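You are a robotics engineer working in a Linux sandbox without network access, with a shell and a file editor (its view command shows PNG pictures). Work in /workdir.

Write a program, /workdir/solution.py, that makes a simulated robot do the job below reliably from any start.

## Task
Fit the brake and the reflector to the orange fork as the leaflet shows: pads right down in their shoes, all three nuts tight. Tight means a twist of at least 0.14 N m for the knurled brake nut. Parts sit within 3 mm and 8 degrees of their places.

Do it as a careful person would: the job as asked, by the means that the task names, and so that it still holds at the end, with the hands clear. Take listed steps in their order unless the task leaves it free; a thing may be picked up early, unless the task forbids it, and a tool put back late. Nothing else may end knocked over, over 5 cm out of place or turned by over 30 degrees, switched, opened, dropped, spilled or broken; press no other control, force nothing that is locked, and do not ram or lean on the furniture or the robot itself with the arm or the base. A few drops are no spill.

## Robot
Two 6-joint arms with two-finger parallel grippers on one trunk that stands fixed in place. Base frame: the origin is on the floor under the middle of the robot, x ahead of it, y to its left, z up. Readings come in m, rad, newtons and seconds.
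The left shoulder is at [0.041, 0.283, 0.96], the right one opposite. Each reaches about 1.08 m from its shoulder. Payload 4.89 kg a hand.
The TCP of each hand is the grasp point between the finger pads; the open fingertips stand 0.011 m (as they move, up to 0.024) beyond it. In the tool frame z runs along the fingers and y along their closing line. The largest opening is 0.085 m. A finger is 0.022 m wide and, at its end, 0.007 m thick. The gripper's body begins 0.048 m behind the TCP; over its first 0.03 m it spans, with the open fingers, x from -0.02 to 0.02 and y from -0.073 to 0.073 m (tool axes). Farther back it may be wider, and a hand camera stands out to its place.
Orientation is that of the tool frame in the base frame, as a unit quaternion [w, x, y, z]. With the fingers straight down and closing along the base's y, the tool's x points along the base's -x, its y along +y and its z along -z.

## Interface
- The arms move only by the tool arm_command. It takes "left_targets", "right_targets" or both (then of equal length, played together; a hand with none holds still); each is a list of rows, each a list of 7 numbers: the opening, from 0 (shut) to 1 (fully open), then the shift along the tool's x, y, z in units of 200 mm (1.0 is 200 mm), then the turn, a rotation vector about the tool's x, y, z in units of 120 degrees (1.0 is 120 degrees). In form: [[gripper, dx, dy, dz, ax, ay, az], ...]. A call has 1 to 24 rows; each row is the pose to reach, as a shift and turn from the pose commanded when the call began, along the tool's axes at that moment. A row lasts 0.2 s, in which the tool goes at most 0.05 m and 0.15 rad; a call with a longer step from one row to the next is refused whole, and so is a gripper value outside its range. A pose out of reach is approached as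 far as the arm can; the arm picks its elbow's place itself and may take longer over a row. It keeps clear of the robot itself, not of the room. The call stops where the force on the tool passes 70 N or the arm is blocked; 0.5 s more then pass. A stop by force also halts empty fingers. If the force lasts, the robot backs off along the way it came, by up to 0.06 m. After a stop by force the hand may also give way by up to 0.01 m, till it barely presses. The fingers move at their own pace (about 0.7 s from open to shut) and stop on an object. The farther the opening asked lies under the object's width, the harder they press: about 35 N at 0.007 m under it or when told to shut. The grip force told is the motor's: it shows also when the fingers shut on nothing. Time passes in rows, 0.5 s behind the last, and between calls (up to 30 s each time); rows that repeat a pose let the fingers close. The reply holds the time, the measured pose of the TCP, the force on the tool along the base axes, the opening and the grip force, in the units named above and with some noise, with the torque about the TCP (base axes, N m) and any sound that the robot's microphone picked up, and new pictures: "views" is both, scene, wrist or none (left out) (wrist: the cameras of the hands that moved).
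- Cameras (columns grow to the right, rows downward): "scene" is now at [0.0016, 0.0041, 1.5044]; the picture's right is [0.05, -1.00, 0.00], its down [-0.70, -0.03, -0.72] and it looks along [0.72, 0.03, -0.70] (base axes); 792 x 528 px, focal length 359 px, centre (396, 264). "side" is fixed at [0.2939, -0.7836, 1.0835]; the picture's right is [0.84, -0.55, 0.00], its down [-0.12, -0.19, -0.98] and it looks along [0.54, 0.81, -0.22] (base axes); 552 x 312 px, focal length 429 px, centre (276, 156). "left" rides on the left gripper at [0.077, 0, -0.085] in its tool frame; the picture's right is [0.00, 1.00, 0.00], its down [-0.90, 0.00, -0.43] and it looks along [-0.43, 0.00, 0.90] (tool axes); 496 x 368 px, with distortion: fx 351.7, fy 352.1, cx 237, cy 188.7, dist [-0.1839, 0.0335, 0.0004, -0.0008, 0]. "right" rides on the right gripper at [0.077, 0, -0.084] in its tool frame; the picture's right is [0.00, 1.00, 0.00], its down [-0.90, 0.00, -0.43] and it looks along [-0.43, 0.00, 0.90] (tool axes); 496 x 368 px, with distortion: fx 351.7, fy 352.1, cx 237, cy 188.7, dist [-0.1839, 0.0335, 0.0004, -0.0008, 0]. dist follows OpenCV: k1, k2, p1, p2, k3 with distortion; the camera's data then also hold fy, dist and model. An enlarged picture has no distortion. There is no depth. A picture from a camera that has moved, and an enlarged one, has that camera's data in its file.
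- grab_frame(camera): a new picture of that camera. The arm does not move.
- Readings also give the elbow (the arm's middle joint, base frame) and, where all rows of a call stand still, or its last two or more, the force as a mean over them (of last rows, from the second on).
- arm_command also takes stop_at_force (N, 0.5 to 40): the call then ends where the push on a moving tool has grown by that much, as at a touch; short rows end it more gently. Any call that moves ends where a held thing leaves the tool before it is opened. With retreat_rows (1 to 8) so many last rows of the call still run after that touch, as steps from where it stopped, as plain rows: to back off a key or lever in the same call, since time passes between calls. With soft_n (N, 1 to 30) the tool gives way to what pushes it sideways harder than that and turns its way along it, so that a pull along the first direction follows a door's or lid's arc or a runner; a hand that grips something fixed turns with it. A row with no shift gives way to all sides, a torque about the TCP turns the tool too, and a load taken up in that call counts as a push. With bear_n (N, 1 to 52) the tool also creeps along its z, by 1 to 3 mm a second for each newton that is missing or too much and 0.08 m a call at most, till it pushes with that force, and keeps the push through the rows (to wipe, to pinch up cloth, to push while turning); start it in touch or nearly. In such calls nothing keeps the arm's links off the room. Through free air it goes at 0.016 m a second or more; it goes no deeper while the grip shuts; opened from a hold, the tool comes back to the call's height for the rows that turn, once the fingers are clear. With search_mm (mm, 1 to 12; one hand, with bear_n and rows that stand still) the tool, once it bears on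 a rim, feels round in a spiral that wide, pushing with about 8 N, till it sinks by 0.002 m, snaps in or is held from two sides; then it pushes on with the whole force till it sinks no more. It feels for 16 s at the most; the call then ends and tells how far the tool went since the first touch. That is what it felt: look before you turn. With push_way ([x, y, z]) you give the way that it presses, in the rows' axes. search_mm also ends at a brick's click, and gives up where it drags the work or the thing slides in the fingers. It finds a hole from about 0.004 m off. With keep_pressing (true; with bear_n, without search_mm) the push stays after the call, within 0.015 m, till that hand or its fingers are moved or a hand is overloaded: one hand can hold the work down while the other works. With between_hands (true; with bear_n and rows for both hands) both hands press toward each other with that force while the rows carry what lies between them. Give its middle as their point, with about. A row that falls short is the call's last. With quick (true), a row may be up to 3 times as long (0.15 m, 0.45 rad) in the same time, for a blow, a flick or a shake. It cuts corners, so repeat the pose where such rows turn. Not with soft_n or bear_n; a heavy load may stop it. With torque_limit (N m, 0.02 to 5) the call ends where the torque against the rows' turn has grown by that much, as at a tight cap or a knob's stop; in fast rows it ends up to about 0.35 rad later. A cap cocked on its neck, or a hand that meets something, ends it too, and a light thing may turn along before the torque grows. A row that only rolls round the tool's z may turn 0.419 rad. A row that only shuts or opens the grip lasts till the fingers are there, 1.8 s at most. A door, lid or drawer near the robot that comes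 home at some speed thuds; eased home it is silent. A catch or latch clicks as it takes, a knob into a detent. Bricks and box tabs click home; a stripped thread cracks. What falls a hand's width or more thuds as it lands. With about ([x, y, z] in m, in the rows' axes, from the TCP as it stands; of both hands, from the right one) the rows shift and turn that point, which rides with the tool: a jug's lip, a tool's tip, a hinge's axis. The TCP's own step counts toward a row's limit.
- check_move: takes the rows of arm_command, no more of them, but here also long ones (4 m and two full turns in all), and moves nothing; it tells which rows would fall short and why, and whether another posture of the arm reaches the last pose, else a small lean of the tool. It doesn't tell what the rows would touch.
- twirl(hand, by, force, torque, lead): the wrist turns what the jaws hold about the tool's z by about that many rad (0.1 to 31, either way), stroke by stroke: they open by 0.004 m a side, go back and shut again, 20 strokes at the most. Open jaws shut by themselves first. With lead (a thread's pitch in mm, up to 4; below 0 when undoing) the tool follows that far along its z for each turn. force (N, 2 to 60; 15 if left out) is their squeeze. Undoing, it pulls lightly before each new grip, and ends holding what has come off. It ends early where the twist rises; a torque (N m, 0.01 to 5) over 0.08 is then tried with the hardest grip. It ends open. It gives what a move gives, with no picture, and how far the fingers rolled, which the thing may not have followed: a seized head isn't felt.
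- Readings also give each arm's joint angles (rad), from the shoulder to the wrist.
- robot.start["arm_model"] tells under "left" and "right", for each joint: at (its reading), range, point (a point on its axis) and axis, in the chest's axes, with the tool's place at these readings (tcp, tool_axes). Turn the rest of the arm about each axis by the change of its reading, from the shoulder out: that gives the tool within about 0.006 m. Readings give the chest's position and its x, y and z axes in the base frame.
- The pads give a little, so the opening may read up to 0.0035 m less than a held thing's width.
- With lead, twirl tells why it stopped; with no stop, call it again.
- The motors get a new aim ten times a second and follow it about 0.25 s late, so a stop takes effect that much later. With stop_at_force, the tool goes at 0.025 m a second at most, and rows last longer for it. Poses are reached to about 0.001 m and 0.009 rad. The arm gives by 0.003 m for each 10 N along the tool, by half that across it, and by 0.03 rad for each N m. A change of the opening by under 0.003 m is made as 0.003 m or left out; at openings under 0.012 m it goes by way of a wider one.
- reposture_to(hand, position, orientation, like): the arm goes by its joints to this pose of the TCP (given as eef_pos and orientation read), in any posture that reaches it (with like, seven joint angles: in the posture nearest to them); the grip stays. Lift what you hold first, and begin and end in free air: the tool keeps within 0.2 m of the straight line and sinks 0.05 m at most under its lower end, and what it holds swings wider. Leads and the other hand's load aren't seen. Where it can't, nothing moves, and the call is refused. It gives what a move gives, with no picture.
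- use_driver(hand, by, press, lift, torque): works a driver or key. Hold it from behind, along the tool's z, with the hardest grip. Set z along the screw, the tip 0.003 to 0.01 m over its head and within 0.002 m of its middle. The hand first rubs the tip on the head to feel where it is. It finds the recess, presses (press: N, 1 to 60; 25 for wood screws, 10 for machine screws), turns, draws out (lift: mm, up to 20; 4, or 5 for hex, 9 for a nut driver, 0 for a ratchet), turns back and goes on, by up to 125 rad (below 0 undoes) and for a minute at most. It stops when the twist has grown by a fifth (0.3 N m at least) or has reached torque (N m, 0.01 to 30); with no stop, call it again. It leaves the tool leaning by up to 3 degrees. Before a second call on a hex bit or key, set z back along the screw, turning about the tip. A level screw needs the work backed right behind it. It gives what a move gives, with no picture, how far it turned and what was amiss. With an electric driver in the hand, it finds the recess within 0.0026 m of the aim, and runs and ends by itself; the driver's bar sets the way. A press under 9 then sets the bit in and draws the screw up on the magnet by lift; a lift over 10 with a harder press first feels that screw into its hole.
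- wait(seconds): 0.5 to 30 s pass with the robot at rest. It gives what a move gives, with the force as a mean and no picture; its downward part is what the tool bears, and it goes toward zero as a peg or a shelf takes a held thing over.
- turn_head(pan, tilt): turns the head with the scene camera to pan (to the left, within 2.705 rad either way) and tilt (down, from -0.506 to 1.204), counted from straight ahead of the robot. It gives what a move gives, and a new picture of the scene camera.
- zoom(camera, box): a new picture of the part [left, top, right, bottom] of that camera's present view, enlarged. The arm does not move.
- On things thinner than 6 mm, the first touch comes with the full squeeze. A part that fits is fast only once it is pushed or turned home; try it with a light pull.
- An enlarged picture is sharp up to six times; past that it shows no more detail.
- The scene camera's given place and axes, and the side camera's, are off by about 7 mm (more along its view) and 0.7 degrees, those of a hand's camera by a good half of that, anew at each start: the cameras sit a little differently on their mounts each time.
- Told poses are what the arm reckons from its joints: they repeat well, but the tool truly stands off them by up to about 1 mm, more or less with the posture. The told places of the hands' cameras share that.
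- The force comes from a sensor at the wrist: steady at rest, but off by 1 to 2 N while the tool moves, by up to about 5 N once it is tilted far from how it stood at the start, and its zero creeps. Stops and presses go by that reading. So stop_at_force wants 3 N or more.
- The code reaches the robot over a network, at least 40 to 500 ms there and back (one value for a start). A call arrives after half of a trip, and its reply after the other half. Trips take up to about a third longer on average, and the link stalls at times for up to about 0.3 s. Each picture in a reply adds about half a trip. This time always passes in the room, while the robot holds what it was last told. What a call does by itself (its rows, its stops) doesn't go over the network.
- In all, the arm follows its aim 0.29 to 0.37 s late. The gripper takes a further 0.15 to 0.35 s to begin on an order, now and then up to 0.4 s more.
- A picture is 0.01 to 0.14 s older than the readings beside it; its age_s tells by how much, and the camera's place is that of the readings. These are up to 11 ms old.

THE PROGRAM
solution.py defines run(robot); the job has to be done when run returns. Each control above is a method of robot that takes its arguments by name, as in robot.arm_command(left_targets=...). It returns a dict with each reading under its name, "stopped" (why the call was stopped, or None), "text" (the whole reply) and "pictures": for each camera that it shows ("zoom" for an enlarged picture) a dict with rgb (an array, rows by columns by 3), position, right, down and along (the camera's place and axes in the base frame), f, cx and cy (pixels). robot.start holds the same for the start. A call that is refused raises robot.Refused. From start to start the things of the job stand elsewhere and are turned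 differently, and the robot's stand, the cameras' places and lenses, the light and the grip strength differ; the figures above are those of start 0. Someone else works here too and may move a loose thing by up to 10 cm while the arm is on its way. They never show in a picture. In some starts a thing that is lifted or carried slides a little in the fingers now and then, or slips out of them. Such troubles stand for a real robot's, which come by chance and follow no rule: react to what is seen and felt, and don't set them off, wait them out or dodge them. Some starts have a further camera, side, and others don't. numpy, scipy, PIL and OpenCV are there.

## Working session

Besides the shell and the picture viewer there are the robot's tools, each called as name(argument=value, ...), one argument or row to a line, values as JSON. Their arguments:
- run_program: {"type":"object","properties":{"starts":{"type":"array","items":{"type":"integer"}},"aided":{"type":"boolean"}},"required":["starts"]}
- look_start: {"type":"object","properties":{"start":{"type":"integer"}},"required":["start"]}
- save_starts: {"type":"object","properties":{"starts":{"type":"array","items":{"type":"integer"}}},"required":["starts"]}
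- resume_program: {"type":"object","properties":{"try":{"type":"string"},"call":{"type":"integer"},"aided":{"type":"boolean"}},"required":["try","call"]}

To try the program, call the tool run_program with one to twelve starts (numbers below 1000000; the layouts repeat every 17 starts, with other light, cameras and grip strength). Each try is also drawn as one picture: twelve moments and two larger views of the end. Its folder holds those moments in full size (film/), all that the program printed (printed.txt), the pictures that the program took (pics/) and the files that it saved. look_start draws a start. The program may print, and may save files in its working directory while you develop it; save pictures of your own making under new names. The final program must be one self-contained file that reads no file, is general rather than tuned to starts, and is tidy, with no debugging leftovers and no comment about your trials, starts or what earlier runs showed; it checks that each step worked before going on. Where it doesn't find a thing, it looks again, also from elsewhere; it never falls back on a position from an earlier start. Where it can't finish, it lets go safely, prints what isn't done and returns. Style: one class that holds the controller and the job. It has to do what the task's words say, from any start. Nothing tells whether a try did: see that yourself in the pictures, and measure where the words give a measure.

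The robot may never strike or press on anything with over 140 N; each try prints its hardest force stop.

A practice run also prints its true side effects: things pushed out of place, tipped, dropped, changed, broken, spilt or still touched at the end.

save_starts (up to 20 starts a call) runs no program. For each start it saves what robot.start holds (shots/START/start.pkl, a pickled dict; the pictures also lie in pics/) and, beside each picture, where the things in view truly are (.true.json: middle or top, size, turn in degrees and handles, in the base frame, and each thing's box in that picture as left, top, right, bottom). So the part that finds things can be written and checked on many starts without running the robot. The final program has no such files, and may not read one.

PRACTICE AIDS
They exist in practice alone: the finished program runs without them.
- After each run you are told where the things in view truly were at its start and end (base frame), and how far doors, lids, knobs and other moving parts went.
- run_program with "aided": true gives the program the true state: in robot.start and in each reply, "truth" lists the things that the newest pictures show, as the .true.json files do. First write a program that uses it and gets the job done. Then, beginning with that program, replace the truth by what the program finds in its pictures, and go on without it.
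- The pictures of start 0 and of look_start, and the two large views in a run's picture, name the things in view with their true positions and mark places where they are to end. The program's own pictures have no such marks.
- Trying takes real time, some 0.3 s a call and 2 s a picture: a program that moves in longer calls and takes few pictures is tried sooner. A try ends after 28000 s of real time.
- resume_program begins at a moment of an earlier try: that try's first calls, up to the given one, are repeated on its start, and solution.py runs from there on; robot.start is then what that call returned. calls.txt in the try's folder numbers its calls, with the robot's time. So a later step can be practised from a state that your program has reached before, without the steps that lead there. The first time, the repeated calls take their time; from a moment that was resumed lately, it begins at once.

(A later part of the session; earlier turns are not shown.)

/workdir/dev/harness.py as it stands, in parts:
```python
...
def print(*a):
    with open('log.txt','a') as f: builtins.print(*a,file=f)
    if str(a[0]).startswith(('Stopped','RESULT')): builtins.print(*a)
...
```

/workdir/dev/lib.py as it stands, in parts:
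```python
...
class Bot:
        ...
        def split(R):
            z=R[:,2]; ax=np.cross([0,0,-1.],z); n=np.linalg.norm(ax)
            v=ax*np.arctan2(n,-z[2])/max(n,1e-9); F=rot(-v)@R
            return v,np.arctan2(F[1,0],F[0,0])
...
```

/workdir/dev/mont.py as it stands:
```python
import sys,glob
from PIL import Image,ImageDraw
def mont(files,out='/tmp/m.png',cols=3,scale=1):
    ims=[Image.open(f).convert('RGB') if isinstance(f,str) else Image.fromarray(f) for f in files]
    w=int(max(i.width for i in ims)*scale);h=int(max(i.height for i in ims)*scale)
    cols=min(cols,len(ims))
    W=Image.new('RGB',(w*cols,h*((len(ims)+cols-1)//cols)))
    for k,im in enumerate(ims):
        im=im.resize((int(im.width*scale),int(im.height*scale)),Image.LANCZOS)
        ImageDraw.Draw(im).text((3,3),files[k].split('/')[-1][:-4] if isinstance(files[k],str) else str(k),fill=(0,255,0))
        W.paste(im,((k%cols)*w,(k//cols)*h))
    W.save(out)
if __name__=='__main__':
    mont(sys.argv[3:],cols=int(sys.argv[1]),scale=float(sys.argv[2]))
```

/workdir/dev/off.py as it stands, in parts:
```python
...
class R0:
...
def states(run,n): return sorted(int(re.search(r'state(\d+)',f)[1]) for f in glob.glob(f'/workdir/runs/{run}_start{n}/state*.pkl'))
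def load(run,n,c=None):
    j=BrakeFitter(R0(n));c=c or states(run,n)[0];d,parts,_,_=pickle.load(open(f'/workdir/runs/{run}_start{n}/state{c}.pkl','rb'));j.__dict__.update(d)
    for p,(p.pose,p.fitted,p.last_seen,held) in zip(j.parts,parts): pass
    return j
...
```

run_program(
  starts=[306,307,308,309,310,311,314,316,317,318,319,320],
)

```text
start 306: the program ran to its end; ended at 1653 s after 797 calls; force stops 0; side effects: none; picture: runs/034_start306/film.png
truly, at the start (base frame, m): cradle brake arm middle [0.73, 0.344, 0.743], turned 16.0 degrees; clamp brake arm middle [0.689, -0.215, 0.745], turned -92.0 degrees; brake pad middle [0.71, 0.13, 0.769], turned -90.0 degrees; boss washer middle [0.7, 0.03, 0.752], turned -90.0 degrees; booster sleeve middle [0.755, 0.03, 0.757], turned -90.0 degrees; brake pad middle [0.71, 0.085, 0.769], turned -90.0 degrees; boss washer middle [0.7, -0.018, 0.752], turned -90.0 degrees; booster sleeve middle [0.755, -0.018, 0.757], turned -90.0 degrees; brake booster middle [0.885, 0.309, 0.753], turned -90.0 degrees; white reflector middle [0.885, -0.393, 0.754], turned -90.0 degrees; knurled brake nut middle [0.725, -0.085, 0.756], turned -90.0 degrees; knurled brake nut middle [0.725, -0.135, 0.756], turned -90.0 degrees; knurled brake nut middle [0.725, -0.185, 0.756], turned -83.0 degrees
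truly, at the end (base frame, m): cradle brake arm middle [0.846, -0.084, 0.796], turned -90.0 degrees; clamp brake arm middle [0.923, -0.081, 0.797], turned -89.0 degrees; brake pad middle [0.903, -0.066, 0.803], turned 91.0 degrees; boss washer middle [0.927, -0.036, 0.822], turned 61.0 degrees; booster sleeve middle [0.926, -0.036, 0.829], turned -120.0 degrees; brake pad middle [0.866, -0.066, 0.803], turned -90.0 degrees; boss washer middle [0.842, -0.036, 0.822], turned 89.0 degrees; booster sleeve middle [0.842, -0.036, 0.829], turned -86.0 degrees; brake booster middle [0.884, -0.077, 0.837], turned -90.0 degrees; white reflector middle [0.884, -0.197, 0.812], turned -90.0 degrees; knurled brake nut middle [0.927, -0.036, 0.845], turned -93.0 degrees; knurled brake nut middle [0.843, -0.036, 0.845], turned -139.0 degrees; knurled brake nut middle [0.884, -0.17, 0.815], turned -106.0 degrees

start 307: the program ran to its end; ended at 2107 s after 1083 calls; force stops 0; side effects: none; picture: runs/034_start307/film.png
truly, at the start (base frame, m): cradle brake arm middle [0.704, 0.345, 0.743], turned 90.0 degrees; clamp brake arm middle [0.773, -0.31, 0.745], turned 65.0 degrees; brake pad middle [0.71, 0.23, 0.769], turned -90.0 degrees; boss washer middle [0.7, 0.13, 0.752], turned -90.0 degrees; booster sleeve middle [0.755, 0.13, 0.757], turned -90.0 degrees; brake pad middle [0.71, 0.185, 0.769], turned -90.0 degrees; boss washer middle [0.7, 0.082, 0.752], turned -90.0 degrees; booster sleeve middle [0.755, 0.082, 0.757], turned -90.0 degrees; brake booster middle [0.885, 0.409, 0.753], turned -90.0 degrees; white reflector middle [0.885, -0.293, 0.754], turned -90.0 degrees; knurled brake nut middle [0.725, 0.015, 0.756], turned -90.0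 degrees; knurled brake nut middle [0.725, -0.035, 0.756], turned -90.0 degrees; knurled brake nut middle [0.725, -0.085, 0.756], turned -90.0 degrees
truly, at the end (base frame, m): cradle brake arm middle [0.846, 0.016, 0.796], turned -91.0 degrees; clamp brake arm middle [0.924, 0.019, 0.797], turned -89.0 degrees; brake pad middle [0.904, 0.034, 0.803], turned 91.0 degrees; boss washer middle [0.927, 0.064, 0.822], turned -12.0 degrees; booster sleeve middle [0.926, 0.064, 0.829], turned -159.0 degrees; brake pad middle [0.866, 0.034, 0.803], turned -92.0 degrees; boss washer middle [0.843, 0.064, 0.822], turned -1.0 degrees; booster sleeve middle [0.843, 0.064, 0.829], turned -121.0 degrees; brake booster middle [0.884, 0.023, 0.838], turned -90.0 degrees; white reflector middle [0.885, -0.098, 0.812], turned -91.0 degrees; knurled brake nut middle [0.927, 0.064, 0.845], turned 108.0 degrees; knurled brake nut middle [0.843, 0.064, 0.845], turned -149.0 degrees; knurled brake nut middle [0.885, -0.07, 0.815], turned -108.0 degrees

start 308: the program ran to its end; ended at 1948 s after 878 calls; force stops 0; side effects: none; picture: runs/034_start308/film.png
truly, at the start (base frame, m): cradle brake arm middle [0.792, 0.508, 0.743], turned 44.0 degrees; clamp brake arm middle [0.712, -0.169, 0.742], turned 48.0 degrees; brake pad middle [0.76, 0.28, 0.769], turned -90.0 degrees; boss washer middle [0.75, 0.18, 0.752], turned -90.0 degrees; booster sleeve middle [0.805, 0.18, 0.757], turned -90.0 degrees; brake pad middle [0.76, 0.235, 0.769], turned -90.0 degrees; boss washer middle [0.75, 0.132, 0.752], turned -90.0 degrees; booster sleeve middle [0.805, 0.132, 0.757], turned -90.0 degrees; brake booster middle [0.935, 0.459, 0.753], turned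 -90.0 degrees; white reflector middle [0.935, -0.243, 0.754], turned -90.0 degrees; knurled brake nut middle [0.775, 0.065, 0.756], turned -90.0 degrees; knurled brake nut middle [0.775, 0.015, 0.756], turned -90.0 degrees; knurled brake nut middle [0.775, -0.035, 0.756], turned -90.0 degrees; brake board middle [0.86, 0.115, 0.759], turned -90.0 degrees
truly, at the end (base frame, m): cradle brake arm middle [0.901, 0.066, 0.796], turned -90.0 degrees; clamp brake arm middle [0.978, 0.07, 0.797], turned -89.0 degrees; brake pad middle [0.957, 0.085, 0.803], turned 91.0 degrees; boss washer middle [0.981, 0.115, 0.822], turned 14.0 degrees; booster sleeve middle [0.981, 0.115, 0.829], turned -180.0 degrees; brake pad middle [0.921, 0.084, 0.803], turned -90.0 degrees; boss washer middle [0.897, 0.114, 0.822], turned 15.0 degrees; booster sleeve middle [0.897, 0.114, 0.829], turned -127.0 degrees; brake booster middle [0.939, 0.074, 0.837], turned -89.0 degrees; white reflector middle [0.94, -0.047, 0.812], turned -90.0 degrees; knurled brake nut middle [0.981, 0.115, 0.845], turned 123.0 degrees; knurled brake nut middle [0.897, 0.114, 0.845], turned -158.0 degrees; knurled brake nut middle [0.941, -0.019, 0.815], turned 49.0 degrees

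start 309: the program ran to its end; ended at 1879 s after 917 calls; force stops 0; side effects: none; picture: runs/034_start309/film.png
truly, at the start (base frame, m): cradle brake arm middle [0.804, 0.413, 0.743], turned 159.0 degrees; clamp brake arm middle [0.715, -0.052, 0.741], turned -99.0 degrees; brake pad middle [0.76, 0.23, 0.769], turned -90.0 degrees; boss washer middle [0.75, 0.13, 0.752], turned -90.0 degrees; booster sleeve middle [0.805, 0.13, 0.757], turned -90.0 degrees; brake pad middle [0.76, 0.185, 0.769], turned -90.0 degrees; boss washer middle [0.75, 0.082, 0.752], turned -90.0 degrees; booster sleeve middle [0.805, 0.082, 0.757], turned -90.0 degrees; brake booster middle [0.935, 0.409, 0.753], turned -90.0 degrees; white reflector middle [0.935, -0.293, 0.754], turned -90.0 degrees; knurled brake nut middle [0.775, 0.015, 0.756], turned -90.0 degrees; knurled brake nut middle [0.775, -0.035, 0.756], turned -90.0 degrees; knurled brake nut middle [0.775, -0.085, 0.756], turned -90.0 degrees
truly, at the end (base frame, m): cradle brake arm middle [0.898, 0.015, 0.796], turned -90.0 degrees; clamp brake arm middle [0.974, 0.017, 0.797], turned -90.0 degrees; brake pad middle [0.954, 0.033, 0.803], turned 90.0 degrees; boss washer middle [0.978, 0.063, 0.822], turned -180.0 degrees; booster sleeve middle [0.978, 0.062, 0.829], turned -158.0 degrees; brake pad middle [0.917, 0.033, 0.803], turned -90.0 degrees; boss washer middle [0.894, 0.063, 0.822], turned 141.0 degrees; booster sleeve middle [0.894, 0.063, 0.829], turned 160.0 degrees; brake booster middle [0.935, 0.022, 0.838], turned -90.0 degrees; white reflector middle [0.935, -0.099, 0.812], turned -90.0 degrees; knurled brake nut middle [0.978, 0.063, 0.845], turned 166.0 degrees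; knurled brake nut middle [0.894, 0.063, 0.845], turned -41.0 degrees; knurled brake nut middle [0.936, -0.071, 0.815], turned 118.0 degrees

start 310: the program ran to its end; ended at 1962 s after 997 calls; force stops 0; side effects: none; picture: runs/034_start310/film.png
truly, at the start (base frame, m): cradle brake arm middle [0.727, 0.475, 0.741], turned -132.0 degrees; clamp brake arm middle [0.805, -0.233, 0.745], turned 22.0 degrees; brake pad middle [0.76, 0.28, 0.769], turned -90.0 degrees; boss washer middle [0.75, 0.18, 0.752], turned -90.0 degrees; booster sleeve middle [0.805, 0.18, 0.757], turned -90.0 degrees; brake pad middle [0.76, 0.235, 0.769], turned -90.0 degrees; boss washer middle [0.75, 0.132, 0.752], turned -90.0 degrees; booster sleeve middle [0.805, 0.132, 0.757], turned -90.0 degrees; brake booster middle [0.935, 0.459, 0.753], turned -90.0 degrees; white reflector middle [0.935, -0.243, 0.754], turned -90.0 degrees; knurled brake nut middle [0.775, 0.065, 0.756], turned -90.0 degrees; knurled brake nut middle [0.775, 0.015, 0.756], turned -90.0 degrees; knurled brake nut middle [0.775, -0.035, 0.756], turned -90.0 degrees
truly, at the end (base frame, m): cradle brake arm middle [0.901, 0.065, 0.796], turned -89.0 degrees; clamp brake arm middle [0.977, 0.07, 0.798], turned -89.0 degrees; brake pad middle [0.957, 0.085, 0.803], turned 91.0 degrees; boss washer middle [0.98, 0.115, 0.822], turned 168.0 degrees; booster sleeve middle [0.98, 0.115, 0.829], turned 1.0 degrees; brake pad middle [0.921, 0.084, 0.803], turned -89.0 degrees; booster sleeve middle [0.896, 0.113, 0.829], turned -114.0 degrees; brake booster middle [0.939, 0.074, 0.838], turned -89.0 degrees; white reflector middle [0.941, -0.047, 0.812], turned -90.0 degrees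; knurled brake nut middle [0.98, 0.115, 0.845], turned 23.0 degrees; knurled brake nut middle [0.896, 0.114, 0.845], turned -93.0 degrees; knurled brake nut middle [0.941, -0.02, 0.815], turned -61.0 degrees

start 311: the program ran to its end; ended at 1903 s after 933 calls; force stops 0; side effects: none; picture: runs/034_start311/film.png
truly, at the start (base frame, m): cradle brake arm middle [0.76, 0.319, 0.743], turned 78.0 degrees; clamp brake arm middle [0.861, -0.406, 0.738], turned 100.0 degrees; brake pad middle [0.76, 0.18, 0.769], turned -90.0 degrees; boss washer middle [0.75, 0.08, 0.752], turned -90.0 degrees; booster sleeve middle [0.805, 0.08, 0.757], turned -90.0 degrees; brake pad middle [0.76, 0.135, 0.769], turned -90.0 degrees; boss washer middle [0.75, 0.032, 0.752], turned -90.0 degrees; booster sleeve middle [0.805, 0.032, 0.757], turned -90.0 degrees; brake booster middle [0.935, 0.359, 0.753], turned -90.0 degrees; white reflector middle [0.935, -0.343, 0.754], turned -90.0 degrees; knurled brake nut middle [0.775, -0.035, 0.756], turned -90.0 degrees; knurled brake nut middle [0.775, -0.085, 0.756], turned -90.0 degrees; knurled brake nut middle [0.775, -0.135, 0.756], turned -90.0 degrees
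truly, at the end (base frame, m): cradle brake arm middle [0.896, -0.033, 0.796], turned -90.0 degrees; clamp brake arm middle [0.973, -0.03, 0.797], turned -89.0 degrees; brake pad middle [0.952, -0.015, 0.803], turned 91.0 degrees; boss washer middle [0.976, 0.015, 0.822], turned 6.0 degrees; booster sleeve middle [0.976, 0.015, 0.829], turned -20.0 degrees; brake pad middle [0.916, -0.015, 0.803], turned -91.0 degrees; boss washer middle [0.892, 0.015, 0.822], turned 65.0 degrees; booster sleeve middle [0.892, 0.014, 0.829], turned -109.0 degrees; brake booster middle [0.934, -0.026, 0.837], turned -90.0 degrees; white reflector middle [0.934, -0.147, 0.812], turned -91.0 degrees; knurled brake nut middle [0.976, 0.015, 0.845], turned -68.0 degrees; knurled brake nut middle [0.892, 0.015, 0.845], turned -145.0 degrees; knurled brake nut middle [0.934, -0.119, 0.815], turned -126.0 degrees

start 314: the program ran to its end; ended at 1990 s after 852 calls; force stops 0; side effects: none; picture: runs/034_start314/film.png
truly, at the start (base frame, m): cradle brake arm middle [0.726, 0.366, 0.743], turned 96.0 degrees; clamp brake arm middle [0.717, -0.136, 0.741], turned -92.0 degrees; brake pad middle [0.76, 0.18, 0.769], turned -90.0 degrees; boss washer middle [0.75, 0.08, 0.752], turned -90.0 degrees; booster sleeve middle [0.805, 0.08, 0.757], turned -90.0 degrees; brake pad middle [0.76, 0.135, 0.769], turned -90.0 degrees; boss washer middle [0.75, 0.032, 0.752], turned -90.0 degrees; booster sleeve middle [0.805, 0.032, 0.757], turned -90.0 degrees; brake booster middle [0.935, 0.359, 0.753], turned -90.0 degrees; white reflector middle [0.935, -0.343, 0.754], turned -90.0 degrees; knurled brake nut middle [0.775, -0.035, 0.756], turned -90.0 degrees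; knurled brake nut middle [0.775, -0.085, 0.756], turned -90.0 degrees; knurled brake nut middle [0.775, -0.135, 0.756], turned -90.0 degrees
truly, at the end (base frame, m): cradle brake arm middle [0.897, -0.033, 0.796], turned -90.0 degrees; clamp brake arm middle [0.974, -0.03, 0.797], turned -89.0 degrees; brake pad middle [0.955, -0.016, 0.803], turned 91.0 degrees; boss washer middle [0.977, 0.015, 0.822], turned 174.0 degrees; booster sleeve middle [0.977, 0.015, 0.829], turned -114.0 degrees; brake pad middle [0.917, -0.015, 0.803], turned -90.0 degrees; boss washer middle [0.894, 0.015, 0.822], turned 132.0 degrees; booster sleeve middle [0.893, 0.015, 0.829], turned -69.0 degrees; brake booster middle [0.935, -0.026, 0.837], turned -90.0 degrees; white reflector middle [0.935, -0.146, 0.812], turned -91.0 degrees; knurled brake nut middle [0.977, 0.015, 0.845], turned -36.0 degrees; knurled brake nut middle [0.893, 0.015, 0.845], turned -82.0 degrees; knurled brake nut middle [0.935, -0.119, 0.815], turned -123.0 degrees

start 316: the program ran to its end; ended at 2047 s after 869 calls; force stops 0; side effects: none; picture: runs/034_start316/film.png
truly, at the start (base frame, m): cradle brake arm middle [0.787, 0.385, 0.743], turned 90.0 degrees; clamp brake arm middle [0.699, -0.204, 0.745], turned -104.0 degrees; brake pad middle [0.71, 0.28, 0.769], turned -90.0 degrees; boss washer middle [0.7, 0.18, 0.752], turned -90.0 degrees; booster sleeve middle [0.755, 0.18, 0.757], turned -90.0 degrees; brake pad middle [0.71, 0.235, 0.769], turned -90.0 degrees; boss washer middle [0.7, 0.132, 0.752], turned -90.0 degrees; booster sleeve middle [0.755, 0.132, 0.757], turned -90.0 degrees; brake booster middle [0.885, 0.459, 0.753], turned -90.0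 degrees; white reflector middle [0.885, -0.243, 0.754], turned -90.0 degrees; knurled brake nut middle [0.725, 0.065, 0.756], turned -90.0 degrees; knurled brake nut middle [0.725, 0.015, 0.756], turned -90.0 degrees; knurled brake nut middle [0.725, -0.035, 0.756], turned -90.0 degrees; brake board middle [0.81, 0.115, 0.759], turned -90.0 degrees; fork jig middle [0.885, 0.112, 0.793], turned -90.0 degrees
truly, at the end (base frame, m): cradle brake arm middle [0.847, 0.067, 0.796], turned -90.0 degrees; clamp brake arm middle [0.924, 0.069, 0.797], turned -89.0 degrees; brake pad middle [0.905, 0.084, 0.803], turned 90.0 degrees; boss washer middle [0.927, 0.115, 0.822], turned 43.0 degrees; booster sleeve middle [0.927, 0.114, 0.829], turned -144.0 degrees; brake pad middle [0.867, 0.084, 0.803], turned -91.0 degrees; boss washer middle [0.843, 0.115, 0.822], turned 59.0 degrees; booster sleeve middle [0.843, 0.115, 0.829], turned -121.0 degrees; brake booster middle [0.885, 0.074, 0.838], turned -90.0 degrees; white reflector middle [0.885, -0.046, 0.812], turned -91.0 degrees; knurled brake nut middle [0.927, 0.115, 0.845], turned -140.0 degrees; knurled brake nut middle [0.843, 0.115, 0.845], turned -91.0 degrees; knurled brake nut middle [0.885, -0.019, 0.815], turned -94.0 degrees

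start 317: the program ran to its end; ended at 1966 s after 958 calls; force stops 0; side effects: none; picture: runs/034_start317/film.png
truly, at the start (base frame, m): cradle brake arm middle [0.826, 0.404, 0.743], turned 179.0 degrees; clamp brake arm middle [0.745, -0.298, 0.741], turned -128.0 degrees; brake pad middle [0.81, 0.18, 0.769], turned -90.0 degrees; boss washer middle [0.8, 0.08, 0.752], turned -90.0 degrees; booster sleeve middle [0.855, 0.08, 0.757], turned -90.0 degrees; brake pad middle [0.81, 0.135, 0.769], turned -90.0 degrees; boss washer middle [0.8, 0.032, 0.752], turned -90.0 degrees; booster sleeve middle [0.855, 0.032, 0.757], turned -90.0 degrees; brake booster middle [0.985, 0.359, 0.753], turned -90.0 degrees; white reflector middle [0.985, -0.343, 0.754], turned -90.0 degrees; knurled brake nut middle [0.825, -0.035, 0.756], turned -90.0 degrees; knurled brake nut middle [0.825, -0.085, 0.756], turned -90.0 degrees; knurled brake nut middle [0.825, -0.135, 0.756], turned -90.0 degrees
truly, at the end (base frame, m): cradle brake arm middle [0.948, -0.035, 0.796], turned -90.0 degrees; clamp brake arm middle [1.025, -0.032, 0.797], turned -89.0 degrees; brake pad middle [1.005, -0.016, 0.803], turned 90.0 degrees; boss washer middle [1.028, 0.013, 0.822], turned -6.0 degrees; booster sleeve middle [1.028, 0.013, 0.829], turned -22.0 degrees; brake pad middle [0.968, -0.017, 0.803], turned -91.0 degrees; boss washer middle [0.944, 0.013, 0.822], turned 34.0 degrees; booster sleeve middle [0.944, 0.013, 0.829], turned 10.0 degrees; brake booster middle [0.986, -0.027, 0.838], turned -90.0 degrees; white reflector middle [0.986, -0.148, 0.812], turned -90.0 degrees; knurled brake nut middle [1.028, 0.014, 0.845], turned -48.0 degrees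; knurled brake nut middle [0.944, 0.013, 0.845], turned -55.0 degrees; knurled brake nut middle [0.987, -0.121, 0.815], turned 56.0 degrees

start 318: the program ran to its end; ended at 2048 s after 939 calls; force stops 0; side effects: none; picture: runs/034_start318/film.png
truly, at the start (base frame, m): cradle brake arm middle [0.785, 0.35, 0.764], turned 91.0 degrees; clamp brake arm middle [0.803, -0.301, 0.772], turned -128.0 degrees; brake pad middle [0.76, 0.18, 0.769], turned -90.0 degrees; boss washer middle [0.75, 0.08, 0.752], turned -90.0 degrees; booster sleeve middle [0.805, 0.08, 0.757], turned -90.0 degrees; brake pad middle [0.76, 0.135, 0.769], turned -90.0 degrees; boss washer middle [0.75, 0.032, 0.752], turned -90.0 degrees; booster sleeve middle [0.805, 0.032, 0.757], turned -90.0 degrees; brake booster middle [0.935, 0.359, 0.753], turned -90.0 degrees; white reflector middle [0.935, -0.343, 0.754], turned -90.0 degrees; knurled brake nut middle [0.775, -0.035, 0.756], turned -90.0 degrees; knurled brake nut middle [0.775, -0.085, 0.756], turned -90.0 degrees; knurled brake nut middle [0.775, -0.135, 0.756], turned -90.0 degrees
truly, at the end (base frame, m): cradle brake arm middle [0.897, -0.034, 0.796], turned -90.0 degrees; clamp brake arm middle [0.973, -0.031, 0.797], turned -90.0 degrees; brake pad middle [0.953, -0.016, 0.803], turned 92.0 degrees; boss washer middle [0.977, 0.014, 0.822], turned 6.0 degrees; booster sleeve middle [0.977, 0.014, 0.829], turned -15.0 degrees; brake pad middle [0.917, -0.016, 0.803], turned -91.0 degrees; boss washer middle [0.893, 0.014, 0.822], turned 68.0 degrees; booster sleeve middle [0.893, 0.014, 0.829], turned -114.0 degrees; brake booster middle [0.935, -0.026, 0.838], turned -90.0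 degrees; white reflector middle [0.935, -0.147, 0.812], turned -92.0 degrees; knurled brake nut middle [0.977, 0.014, 0.845], turned -82.0 degrees; knurled brake nut middle [0.893, 0.015, 0.845], turned -129.0 degrees; knurled brake nut middle [0.935, -0.119, 0.815], turned -102.0 degrees

start 319: the program ran to its end; ended at 1824 s after 872 calls; force stops 0; side effects: none; picture: runs/034_start319/film.png
truly, at the start (base frame, m): cradle brake arm middle [0.725, 0.383, 0.743], turned 39.0 degrees; clamp brake arm middle [0.677, -0.261, 0.745], turned 145.0 degrees; brake pad middle [0.71, 0.23, 0.769], turned -90.0 degrees; boss washer middle [0.7, 0.13, 0.752], turned -90.0 degrees; booster sleeve middle [0.755, 0.13, 0.757], turned -90.0 degrees; brake pad middle [0.71, 0.185, 0.769], turned -90.0 degrees; boss washer middle [0.7, 0.082, 0.752], turned -90.0 degrees; booster sleeve middle [0.755, 0.082, 0.757], turned -90.0 degrees; brake booster middle [0.885, 0.409, 0.753], turned -90.0 degrees; white reflector middle [0.885, -0.293, 0.754], turned -90.0 degrees; knurled brake nut middle [0.725, 0.015, 0.756], turned -90.0 degrees; knurled brake nut middle [0.725, -0.035, 0.756], turned -90.0 degrees; knurled brake nut middle [0.725, -0.085, 0.756], turned -90.0 degrees
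truly, at the end (base frame, m): cradle brake arm middle [0.846, 0.016, 0.796], turned -91.0 degrees; clamp brake arm middle [0.924, 0.019, 0.797], turned -89.0 degrees; brake pad middle [0.903, 0.034, 0.803], turned 90.0 degrees; boss washer middle [0.926, 0.064, 0.822], turned -13.0 degrees; brake pad middle [0.865, 0.034, 0.803], turned -91.0 degrees; boss washer middle [0.843, 0.065, 0.822], turned -1.0 degrees; booster sleeve middle [0.842, 0.064, 0.829], turned -173.0 degrees; brake booster middle [0.884, 0.024, 0.837], turned -90.0 degrees; white reflector middle [0.884, -0.097, 0.812], turned -91.0 degrees; knurled brake nut middle [0.927, 0.064, 0.845], turned 67.0 degrees; knurled brake nut middle [0.843, 0.065, 0.845], turned -160.0 degrees; knurled brake nut middle [0.884, -0.07, 0.815], turned -142.0 degrees

start 320: the program ran to its end; ended at 1881 s after 841 calls; force stops 0; side effects: none; picture: runs/034_start320/film.png
truly, at the start (base frame, m): cradle brake arm middle [0.74, 0.346, 0.769], turned 45.0 degrees; clamp brake arm middle [0.716, -0.28, 0.757], turned 12.0 degrees; brake pad middle [0.71, 0.23, 0.769], turned -90.0 degrees; boss washer middle [0.7, 0.13, 0.752], turned -90.0 degrees; booster sleeve middle [0.755, 0.13, 0.757], turned -90.0 degrees; brake pad middle [0.71, 0.185, 0.769], turned -90.0 degrees; boss washer middle [0.7, 0.082, 0.752], turned -90.0 degrees; booster sleeve middle [0.755, 0.082, 0.757], turned -90.0 degrees; brake booster middle [0.885, 0.409, 0.753], turned -90.0 degrees; white reflector middle [0.885, -0.293, 0.754], turned -90.0 degrees; knurled brake nut middle [0.725, 0.015, 0.756], turned -90.0 degrees; knurled brake nut middle [0.725, -0.035, 0.756], turned -90.0 degrees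; knurled brake nut middle [0.725, -0.085, 0.756], turned -90.0 degrees; brake board middle [0.81, 0.065, 0.759], turned -90.0 degrees
truly, at the end (base frame, m): cradle brake arm middle [0.846, 0.016, 0.796], turned -91.0 degrees; clamp brake arm middle [0.924, 0.019, 0.797], turned -89.0 degrees; brake pad middle [0.904, 0.034, 0.803], turned 90.0 degrees; boss washer middle [0.927, 0.064, 0.822], turned 46.0 degrees; booster sleeve middle [0.927, 0.064, 0.829], turned -69.0 degrees; brake pad middle [0.865, 0.034, 0.803], turned -91.0 degrees; boss washer middle [0.843, 0.064, 0.822], turned 59.0 degrees; booster sleeve middle [0.843, 0.065, 0.829], turned -32.0 degrees; brake booster middle [0.885, 0.024, 0.838], turned -90.0 degrees; white reflector middle [0.885, -0.097, 0.812], turned -91.0 degrees; knurled brake nut middle [0.927, 0.065, 0.845], turned 146.0 degrees; knurled brake nut middle [0.843, 0.065, 0.845], turned -114.0 degrees; knurled brake nut middle [0.885, -0.069, 0.815], turned -77.0 degrees
```

```bash
cd /workdir; cp solution.py solution_034.py; wc -c runs/034*/printed.txt; grep -c "left the tool" runs/034*/calls.txt; head -c 600 runs/034_start307/calls.txt
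```

```text
0 runs/034_start306/printed.txt
0 runs/034_start307/printed.txt
0 runs/034_start308/printed.txt
0 runs/034_start309/printed.txt
0 runs/034_start310/printed.txt
0 runs/034_start311/printed.txt
0 runs/034_start314/printed.txt
0 runs/034_start316/printed.txt
0 runs/034_start317/printed.txt
0 runs/034_start318/printed.txt
0 runs/034_start319/printed.txt
0 runs/034_start320/printed.txt
0 total
runs/034_start306/calls.txt:0
runs/034_start307/calls.txt:0
runs/034_start308/calls.txt:0
runs/034_start309/calls.txt:0
runs/034_start310/calls.txt:0
runs/034_start311/calls.txt:0
runs/034_start314/calls.txt:0
runs/034_start316/calls.txt:0
runs/034_start317/calls.txt:0
runs/034_start318/calls.txt:0
runs/034_start319/calls.txt:0
runs/034_start320/calls.txt:0
1 4.6 s arm_command
2 5.5 s arm_command
3 9.8 s arm_command
4 10.8 s arm_command
5 11.9 s turn_head
6 13.4 s arm_command
7 15.3 s arm_command
8 15.4 s zoom
9 16.9 s arm_command
10 17.0 s zoom
11 18.4 s arm_command
12 18.5 s zoom
13 19.9 s arm_command
14 20.0 s zoom
15 21.9 s arm_command
16 22.0 s zoom
17 26.2 s arm_command
18 26.3 s zoom
19 29.0 s arm_command
20 29.1 s zoom
21 31.9 s arm_command
22 32.0 s zoom
23 36.4 s arm_command
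24 36.5 s zoom
25 38.3 s arm_command
26 38.4 s zoom
27 42.3 s arm_command
28 42.4 s zoom
29 64.2 s arm_command
30 66.7 s arm_command
31 66.8 s zoom
32 68.2 s arm_co
```

View /workdir/runs/034_start310/film.png

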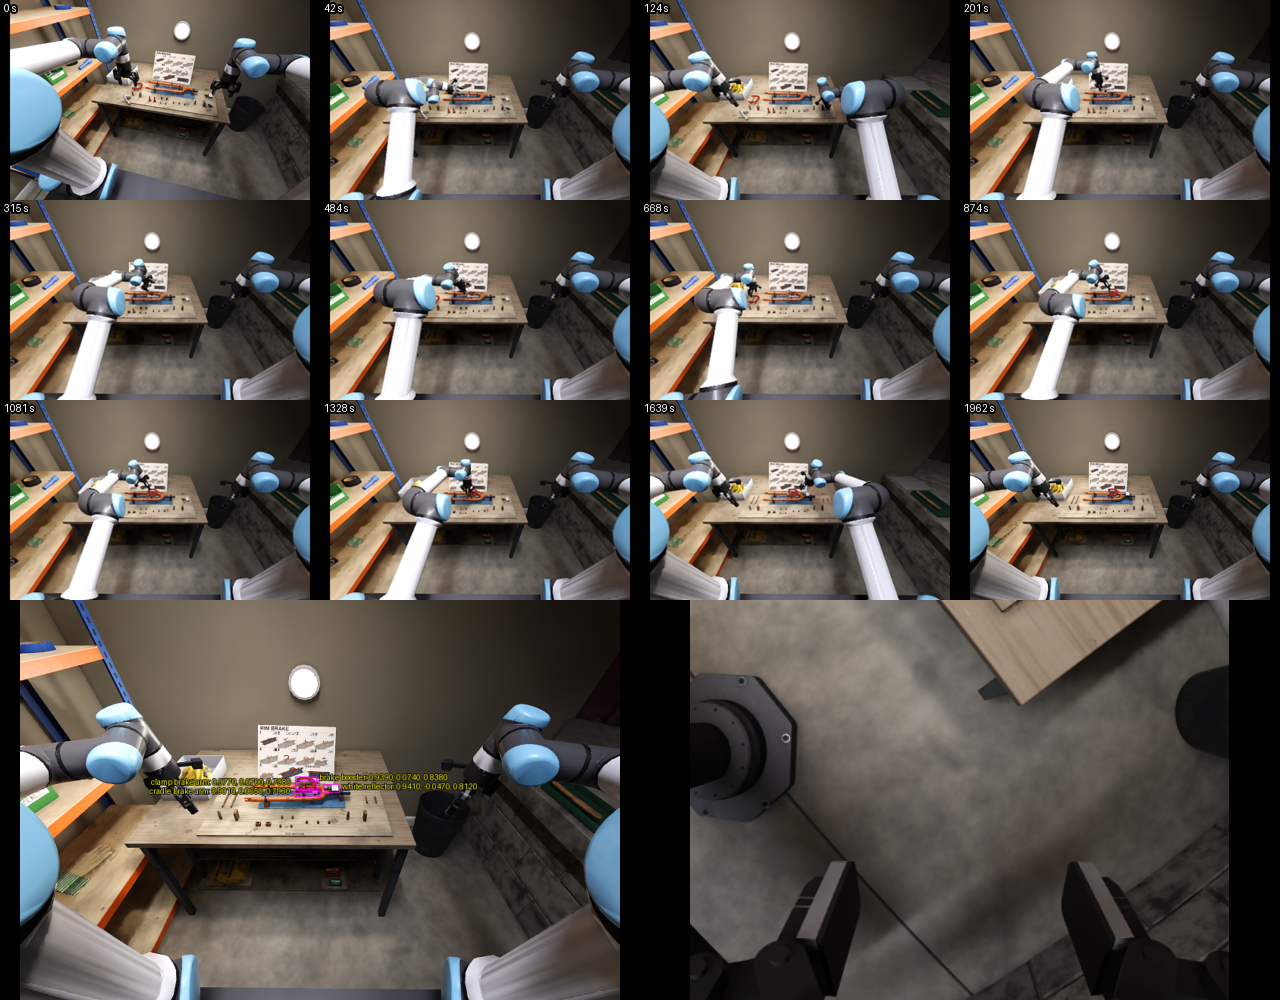

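```bash
cd /workdir/dev; cat z1.py; python3 - <<'E'
from off import *
for n in range(17):
    s=R0(n).start
    if n<2: print([k for k in s if 'chest' in k])
    print(n,s['chest position'],np.round(s['chest axes'][0],3),np.round(s['arm_model']['left']['joints'][1]['point'],3) if isinstance(s['arm_model']['left'],dict) and 'joints' in s['arm_model']['left'] else '',end=' | ')
print()
for run in('028','025'):
  for d in sorted(glob.glob(f'/workdir/runs/{run}_start*')):
    n=int(d.split('start')[1]);K=[pickle.load(open(f'{d}/state{c}.pkl','rb'))[0]['kit'] for c in states(run,n)]
    print(run,n,n%17,[np.round((k-K[0])[:2,3]).astype(int).tolist() for k in K[-5:]])
E
```

```text
import re
_N=int(re.search(r'start(\d+)',os.getcwd())[1]) if re.search(r'start(\d+)',os.getcwd()) else None
_follow=BrakeFitter.follow
def _f(s,poses,**o):
    p=s.load
    if p is not None and getattr(p,'drops',0)>0 and _S.final and _ins.currentframe().f_back.f_code.co_name=='travel':
        p.drops-=1;k=int(_S.rng.integers(2,9));poses=poses[:k]
        _follow(s,poses);s.load=None;s.set_opening(s.width+14);s.load=p
        print('INJECT',p.name,'row',k,'at',(inv(s.kit)@s.tool(s.hand)@s.grip@p.middle)[:3,3])
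        s.set_opening(0);return False
    return _follow(s,poses,**o)
BrakeFitter.follow=_f
_route=BrakeFitter.route
def _r(s,part,seat):
    r=_route(s,part,seat);_S.final=r is not None and r.seat is seat;return r
BrakeFitter.route=_r
_adv=BrakeFitter.advance
def _a(s,part,seat):
    if _S.calls>_S.limit: raise LookupError('dev limit')
    return _adv(s,part,seat)
BrakeFitter.advance=_a
def run(robot):
    j=begin(robot);st=j.steps();seed=int(abs(robot.start['pictures']['scene']['rgb'].astype(int).sum()))
    n=_N if _N is not None else seed;_S.rng=np.random.default_rng(n);g=n%3;_S.final=False
    todo=[[(0,1),(1,1),(2,2),(4,2)],[(6,2),(8,2),(7,2),(9,2),(10,1)],[(13,3),(14,3),(6,1),(8,2)]][g];done=[]
    print('GROUP',g,_N,os.getcwd())
    try:
        j.survey()
        for k,d in todo:
            part,seat=st[k];part.drops=d;_S.limit=min(_S.calls+330+150*seat.threaded,850)
            try: j.put_on(part,seat);done.append(k)
            except (RuntimeError,LookupError) as e:
                print('FAILED',k,part.name,e);done.append(-k-100)
                if j.load is not None: j.lay_down()
                continue
            if k>1: part.pose=pose_on(seat)
        j.park()
    except Exception: print('Stopped CRASH',traceback.format_exc()[-600:])
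    print('RESULT',g,done,_S.calls,round(time.time()-_S.t0),round(time.process_time()))
['chest position', 'chest axes']
0 [0.0, -0.0001, 0.9599] [1. 0. 0.]  | ['chest position', 'chest axes']
1 [-0.0, -0.0002, 0.9599] [ 1. -0.  0.]  | 2 [-0.0001, -0.0001, 0.9599] [ 1. -0.  0.]  | 3 [-0.0, -0.0, 0.96] [ 1. -0.  0.]  | 4 [-0.0001, -0.0, 0.9599] [ 1. -0.  0.]  | 5 [-0.0001, -0.0001, 0.9599] [ 1. -0.  0.]  | 6 [-0.0, -0.0, 0.9599] [ 1. -0.  0.]  | 7 [0.0001, 0.0, 0.9601] [ 1. -0.  0.]  | 8 [-0.0001, 0.0, 0.96] [ 1. -0.  0.]  | 9 [0.0001, -0.0001, 0.96] [ 1. -0.  0.]  | 10 [-0.0, 0.0, 0.96] [ 1. -0.  0.]  | 11 [-0.0002, -0.0001, 0.96] [ 1. -0.  0.]  | 12 [0.0, 0.0001, 0.9602] [ 1. -0.  0.]  | 13 [-0.0, 0.0001, 0.96] [ 1. -0.  0.]  | 14 [-0.0003, 0.0, 0.96] [ 1. -0.  0.]  | 15 [0.0001, -0.0, 0.9599] [ 1. -0.  0.]  | 16 [-0.0001, 0.0, 0.96] [ 1. -0.  0.]  | 
028 179 9 [[0, 0], [0, 0], [0, 0], [0, 0], [0, 0]]
028 21 4 [[-2, -1], [-2, -1], [-1, -1], [0, 1], [4, 1]]
028 22 5 [[1, 0], [0, -2], [-1, -1], [0, 1], [0, 0]]
028 25 8 [[1, -1], [0, -2], [0, -1], [0, 0], [1, 1]]
028 27 10 [[1, 1], [1, 1], [1, 0], [-1, 1], [0, 1]]
028 30 13 [[-1, 1], [1, 0], [-1, -1], [-1, 1], [-1, 1]]
028 32 15 [[0, 0], [-1, -1], [-1, -1], [0, 1], [3, 0]]
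028 46 12 [[0, -1], [0, -1], [-1, -1], [-1, 0], [0, 0]]
028 48 14 [[-1, 1], [0, 0], [0, 0], [-1, 2], [-1, 1]]
028 53 2 [[1, -1], [0, -1], [1, -1], [0, 1], [5, 0]]
028 67 16 [[0, 0], [0, 0], [1, 0], [0, 0], [0, -1]]
028 79 11 [[0, 0], [0, 0], [-1, 1]]
025 107 5 [[0, 0]]
025 125 6 [[0, 0], [0, 0], [0, -1], [0, 1], [1, 1]]
025 143 7 [[0, 0], [0, -1], [-1, -1], [-1, 1], [-1, 0]]
025 17 0 [[1, 0], [0, -1], [0, 0], [0, -1], [0, 1]]
025 179 9 [[0, 0], [0, 0], [0, 0], [0, 1], [1, -1]]
025 197 10 [[0, 0], [0, 0], [0, 0], [0, 0], [1, 1]]
025 215 11 [[0, 0], [0, 2]]
025 33 16 [[0, 0], [1, -2], [1, -1], [1, 0], [1, 0]]
025 35 1 [[0, 0], [1, 0], [0, -1], [0, 1], [0, 1]]
025 53 2 [[0, 0], [0, 0], [0, 0], [0, 0], [0, -1]]
025 71 3 [[0, 0], [0, -1], [0, -1], [1, 0], [1, 0]]
025 89 4 [[0, 0], [0, -1], [0, 0], [0, 1], [3, 0]]
```

```bash
cd /workdir; for s in 53 21 32; do awk '/put_on reflector/{f=1} f' runs/028_start$s/log.txt | grep -v "^TRUE\|SAVED\|come_to\|slide" | sed 's/  */ /g; s/STOP call \([0-9]*\): stopped in row \([0-9]*\) ([a-z]* hand): the \([a-z]*\).*/STOP \1 r\2 \3/' | awk '/plan_strokes/{f=1} f' | cut -c1-140 | head -24; done; grep -h plan_strokes runs/028*/log.txt | cut -d: -f2 | sed 's/ gap.*//' | sort | uniq -c
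```

```text
828 t=1698 plan_strokes nut: right swing 40 lean 48 az 55 camz -0.7 spare 102 gap 70.0 F [-0.7 1.1 1.4] (1s)
 fit169 measure_base q=0.72 [-0.2 -0.1 -1.2 0. 0. 0. ] 
 fit170 reach_nut q=0.79 [ 0. 0. 1.3 -0. 0. 0. ] err [-1.1 -0.5 -0.2] tilt 0/0
929 t=1976 twist_held : 0.17916481016315813 gap 18.0 F [1.1 0.3 2.3] (106s)
 fit171 measure_base q=0.39 [ 4.5 -0.8 0.4 -0. -0. 0. ] 
 fit172 check_seat q=0.70 [ 0.6 0.1 -0.2 -0.1 -0. 0. ] err [-0.3 -0.5 -0.4] tilt 0/0
935 t=1982 check_seat nut: off [-0.1 0.6 -0.2 0. -0.1 0. ] gap 70.0 F [-1. 2.9 1.5] (5s)
935 t=1982 screw nut: True gap 70.0 F [-1. 2.9 1.5] (1009s)
935 t=1982 put_on nut: gap 70.0 F [-1. 2.9 1.5] (1106s)
RESULT 13 5553 89
868 t=1830 plan_strokes nut: right swing 40 lean 48 az 55 camz -0.7 spare 101 gap 70.0 F [-2.3 -1.3 1.7] (0s)
 fit264 measure_base q=0.68 [ 0.1 -0.1 0.1 -0. 0. 0. ] 
 fit265 reach_nut q=0.78 [-0.2 0. 1.4 -0. 0. 0. ] err [-0.3 0.9 1.1] tilt 0/0
971 t=2120 twist_held : 0.24899700927790896 gap 17.8 F [ 2.1 -1. 3. ] (134s)
 fit266 measure_base q=0.44 [ 4.2 0.5 0.3 0. -0. 0. ] 
 fit267 check_seat q=0.74 [ 0.3 0.1 -0.1 -0.2 0.1 -0.1] err [-0.9 0.4 0.7] tilt 0/0
977 t=2127 check_seat nut: off [-0.1 0.3 -0.1 -0.1 -0.2 -0.1] gap 70.3 F [-4.3 -0.3 3.8] (5s)
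977 t=2127 screw nut: True gap 70.3 F [-4.3 -0.3 3.8] (1204s)
977 t=2127 put_on nut: gap 70.3 F [-4.3 -0.3 3.8] (1307s)
RESULT 13 5707 122
733 t=1462 plan_strokes nut: right swing 40 lean 48 az 55 camz -0.7 spare 102 gap 70.1 F [-1.6 -1.6 2. ] (1s)
 fit134 measure_base q=0.66 [-0.2 -0.1 -0.1 0. 0. 0. ] 
 fit135 reach_nut q=0.78 [-0. -0. 1.1 -0. 0. 0. ] err [0.5 0.5 1.4] tilt 0/0
832 t=1731 twist_held : 0.2871749814466405 gap 17.9 F [ 0.5 -4.2 2.5] (114s)
 fit136 measure_base q=0.51 [ 2.7 0.2 -0.4 0. -0. 0. ] 
 fit137 check_seat q=0.76 [ 0.2 0.1 0. -0.1 0.5 -0. ] err [0.2 0.3 0.7] tilt 1/0
838 t=1737 check_seat nut: off [-0.1 0.1 0. -0.5 -0.1 -0. ] gap 70.4 F [-2.6 -1.9 2.6] (5s)
838 t=1737 screw nut: True gap 70.4 F [-2.6 -1.9 2.6] (1051s)
838 t=1737 put_on nut: gap 70.4 F [-2.6 -1.9 2.6] (1134s)
RESULT 13 5259 75
      1  left swing 40 lean 0 az -113 camz -0.0 spare 52
      1  left swing 40 lean 0 az -177 camz -0.0 spare 24
      1  left swing 40 lean 0 az -98 camz 0.0 spare 25
      1  left swing 40 lean 0 az 160 camz -0.0 spare 40
      1  left swing 40 lean 0 az 65 camz 0.0 spare 52
      1  left swing 40 lean 0 az 71 camz -0.0 spare 71
      1  left swing 40 lean 0 az 94 camz 0.0 spare 25
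      2  left swing 40 lean 12 az -25 camz -0.2 spare 30
      1  left swing 40 lean 18 az -15 camz -0.3 spare 41
      3  left swing 40 lean 24 az -20 camz -0.4 spare 49
      2  left swing 40 lean 36 az -25 camz -0.6 spare 53
      1  left swing 40 lean 36 az -25 camz -0.6 spare 54
      1  left swing 40 lean 6 az -20 camz -0.1 spare 21
      1  left swing 40 lean 6 az -25 camz -0.1 spare 13
      2  left swing 40 lean 6 az -25 camz -0.1 spare 14
      2  right swing 35 lean 30 az 65 camz 0.5 spare 79
      1  right swing 35 lean 36 az 60 camz 0.6 spare 101
      1  right swing 40 lean 30 az 70 camz 0.5 spare 90
      1  right swing 40 lean 48 az 55 camz -0.7 spare 101
      2  right swing 40 lean 48 az 55 camz -0.7 spare 102
      1  right swing 40 lean 6 az 90 camz 0.1 spare 31
      1  right swing 40 lean 6 az 90 camz 0.1 spare 32
```

```bash
cd /workdir; for d in runs/028*; do echo -n "${d##*start}: "; grep -h "plan_strokes\|twist_held" $d/log.txt | sed 's/.*lean \([0-9]*\).*/L\1/; s/.*twist_held : \(0\....\).*/\1/' | tr '\n' ' '; echo; done; grep -h RESULT runs/026*/log.txt | cut -c1-260 | head -40
```

```text
179: 
21: L24 0.219 L0 0.179 L48 0.248 
22: L36 0.173 L6 0.168 L30 0.173 
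25: L36 0.185 L6 0.146 0.131 0.153 L36 0.173 
27: L6 0.157 0.139 0.164 L0 0.147 0.166 L30 0.113 0.153 0.174 
30: L12 0.321 L0 0.320 L6 0.334 
32: L24 0.225 L0 0.246 L48 0.287 
46: L36 0.236 L6 0.236 L30 0.283 
48: L12 0.180 L0 0.183 L6 0.207 
53: L24 0.169 L0 0.158 0.149 0.159 L48 0.179 
67: L18 0.207 L0 0.202 
79: 
```

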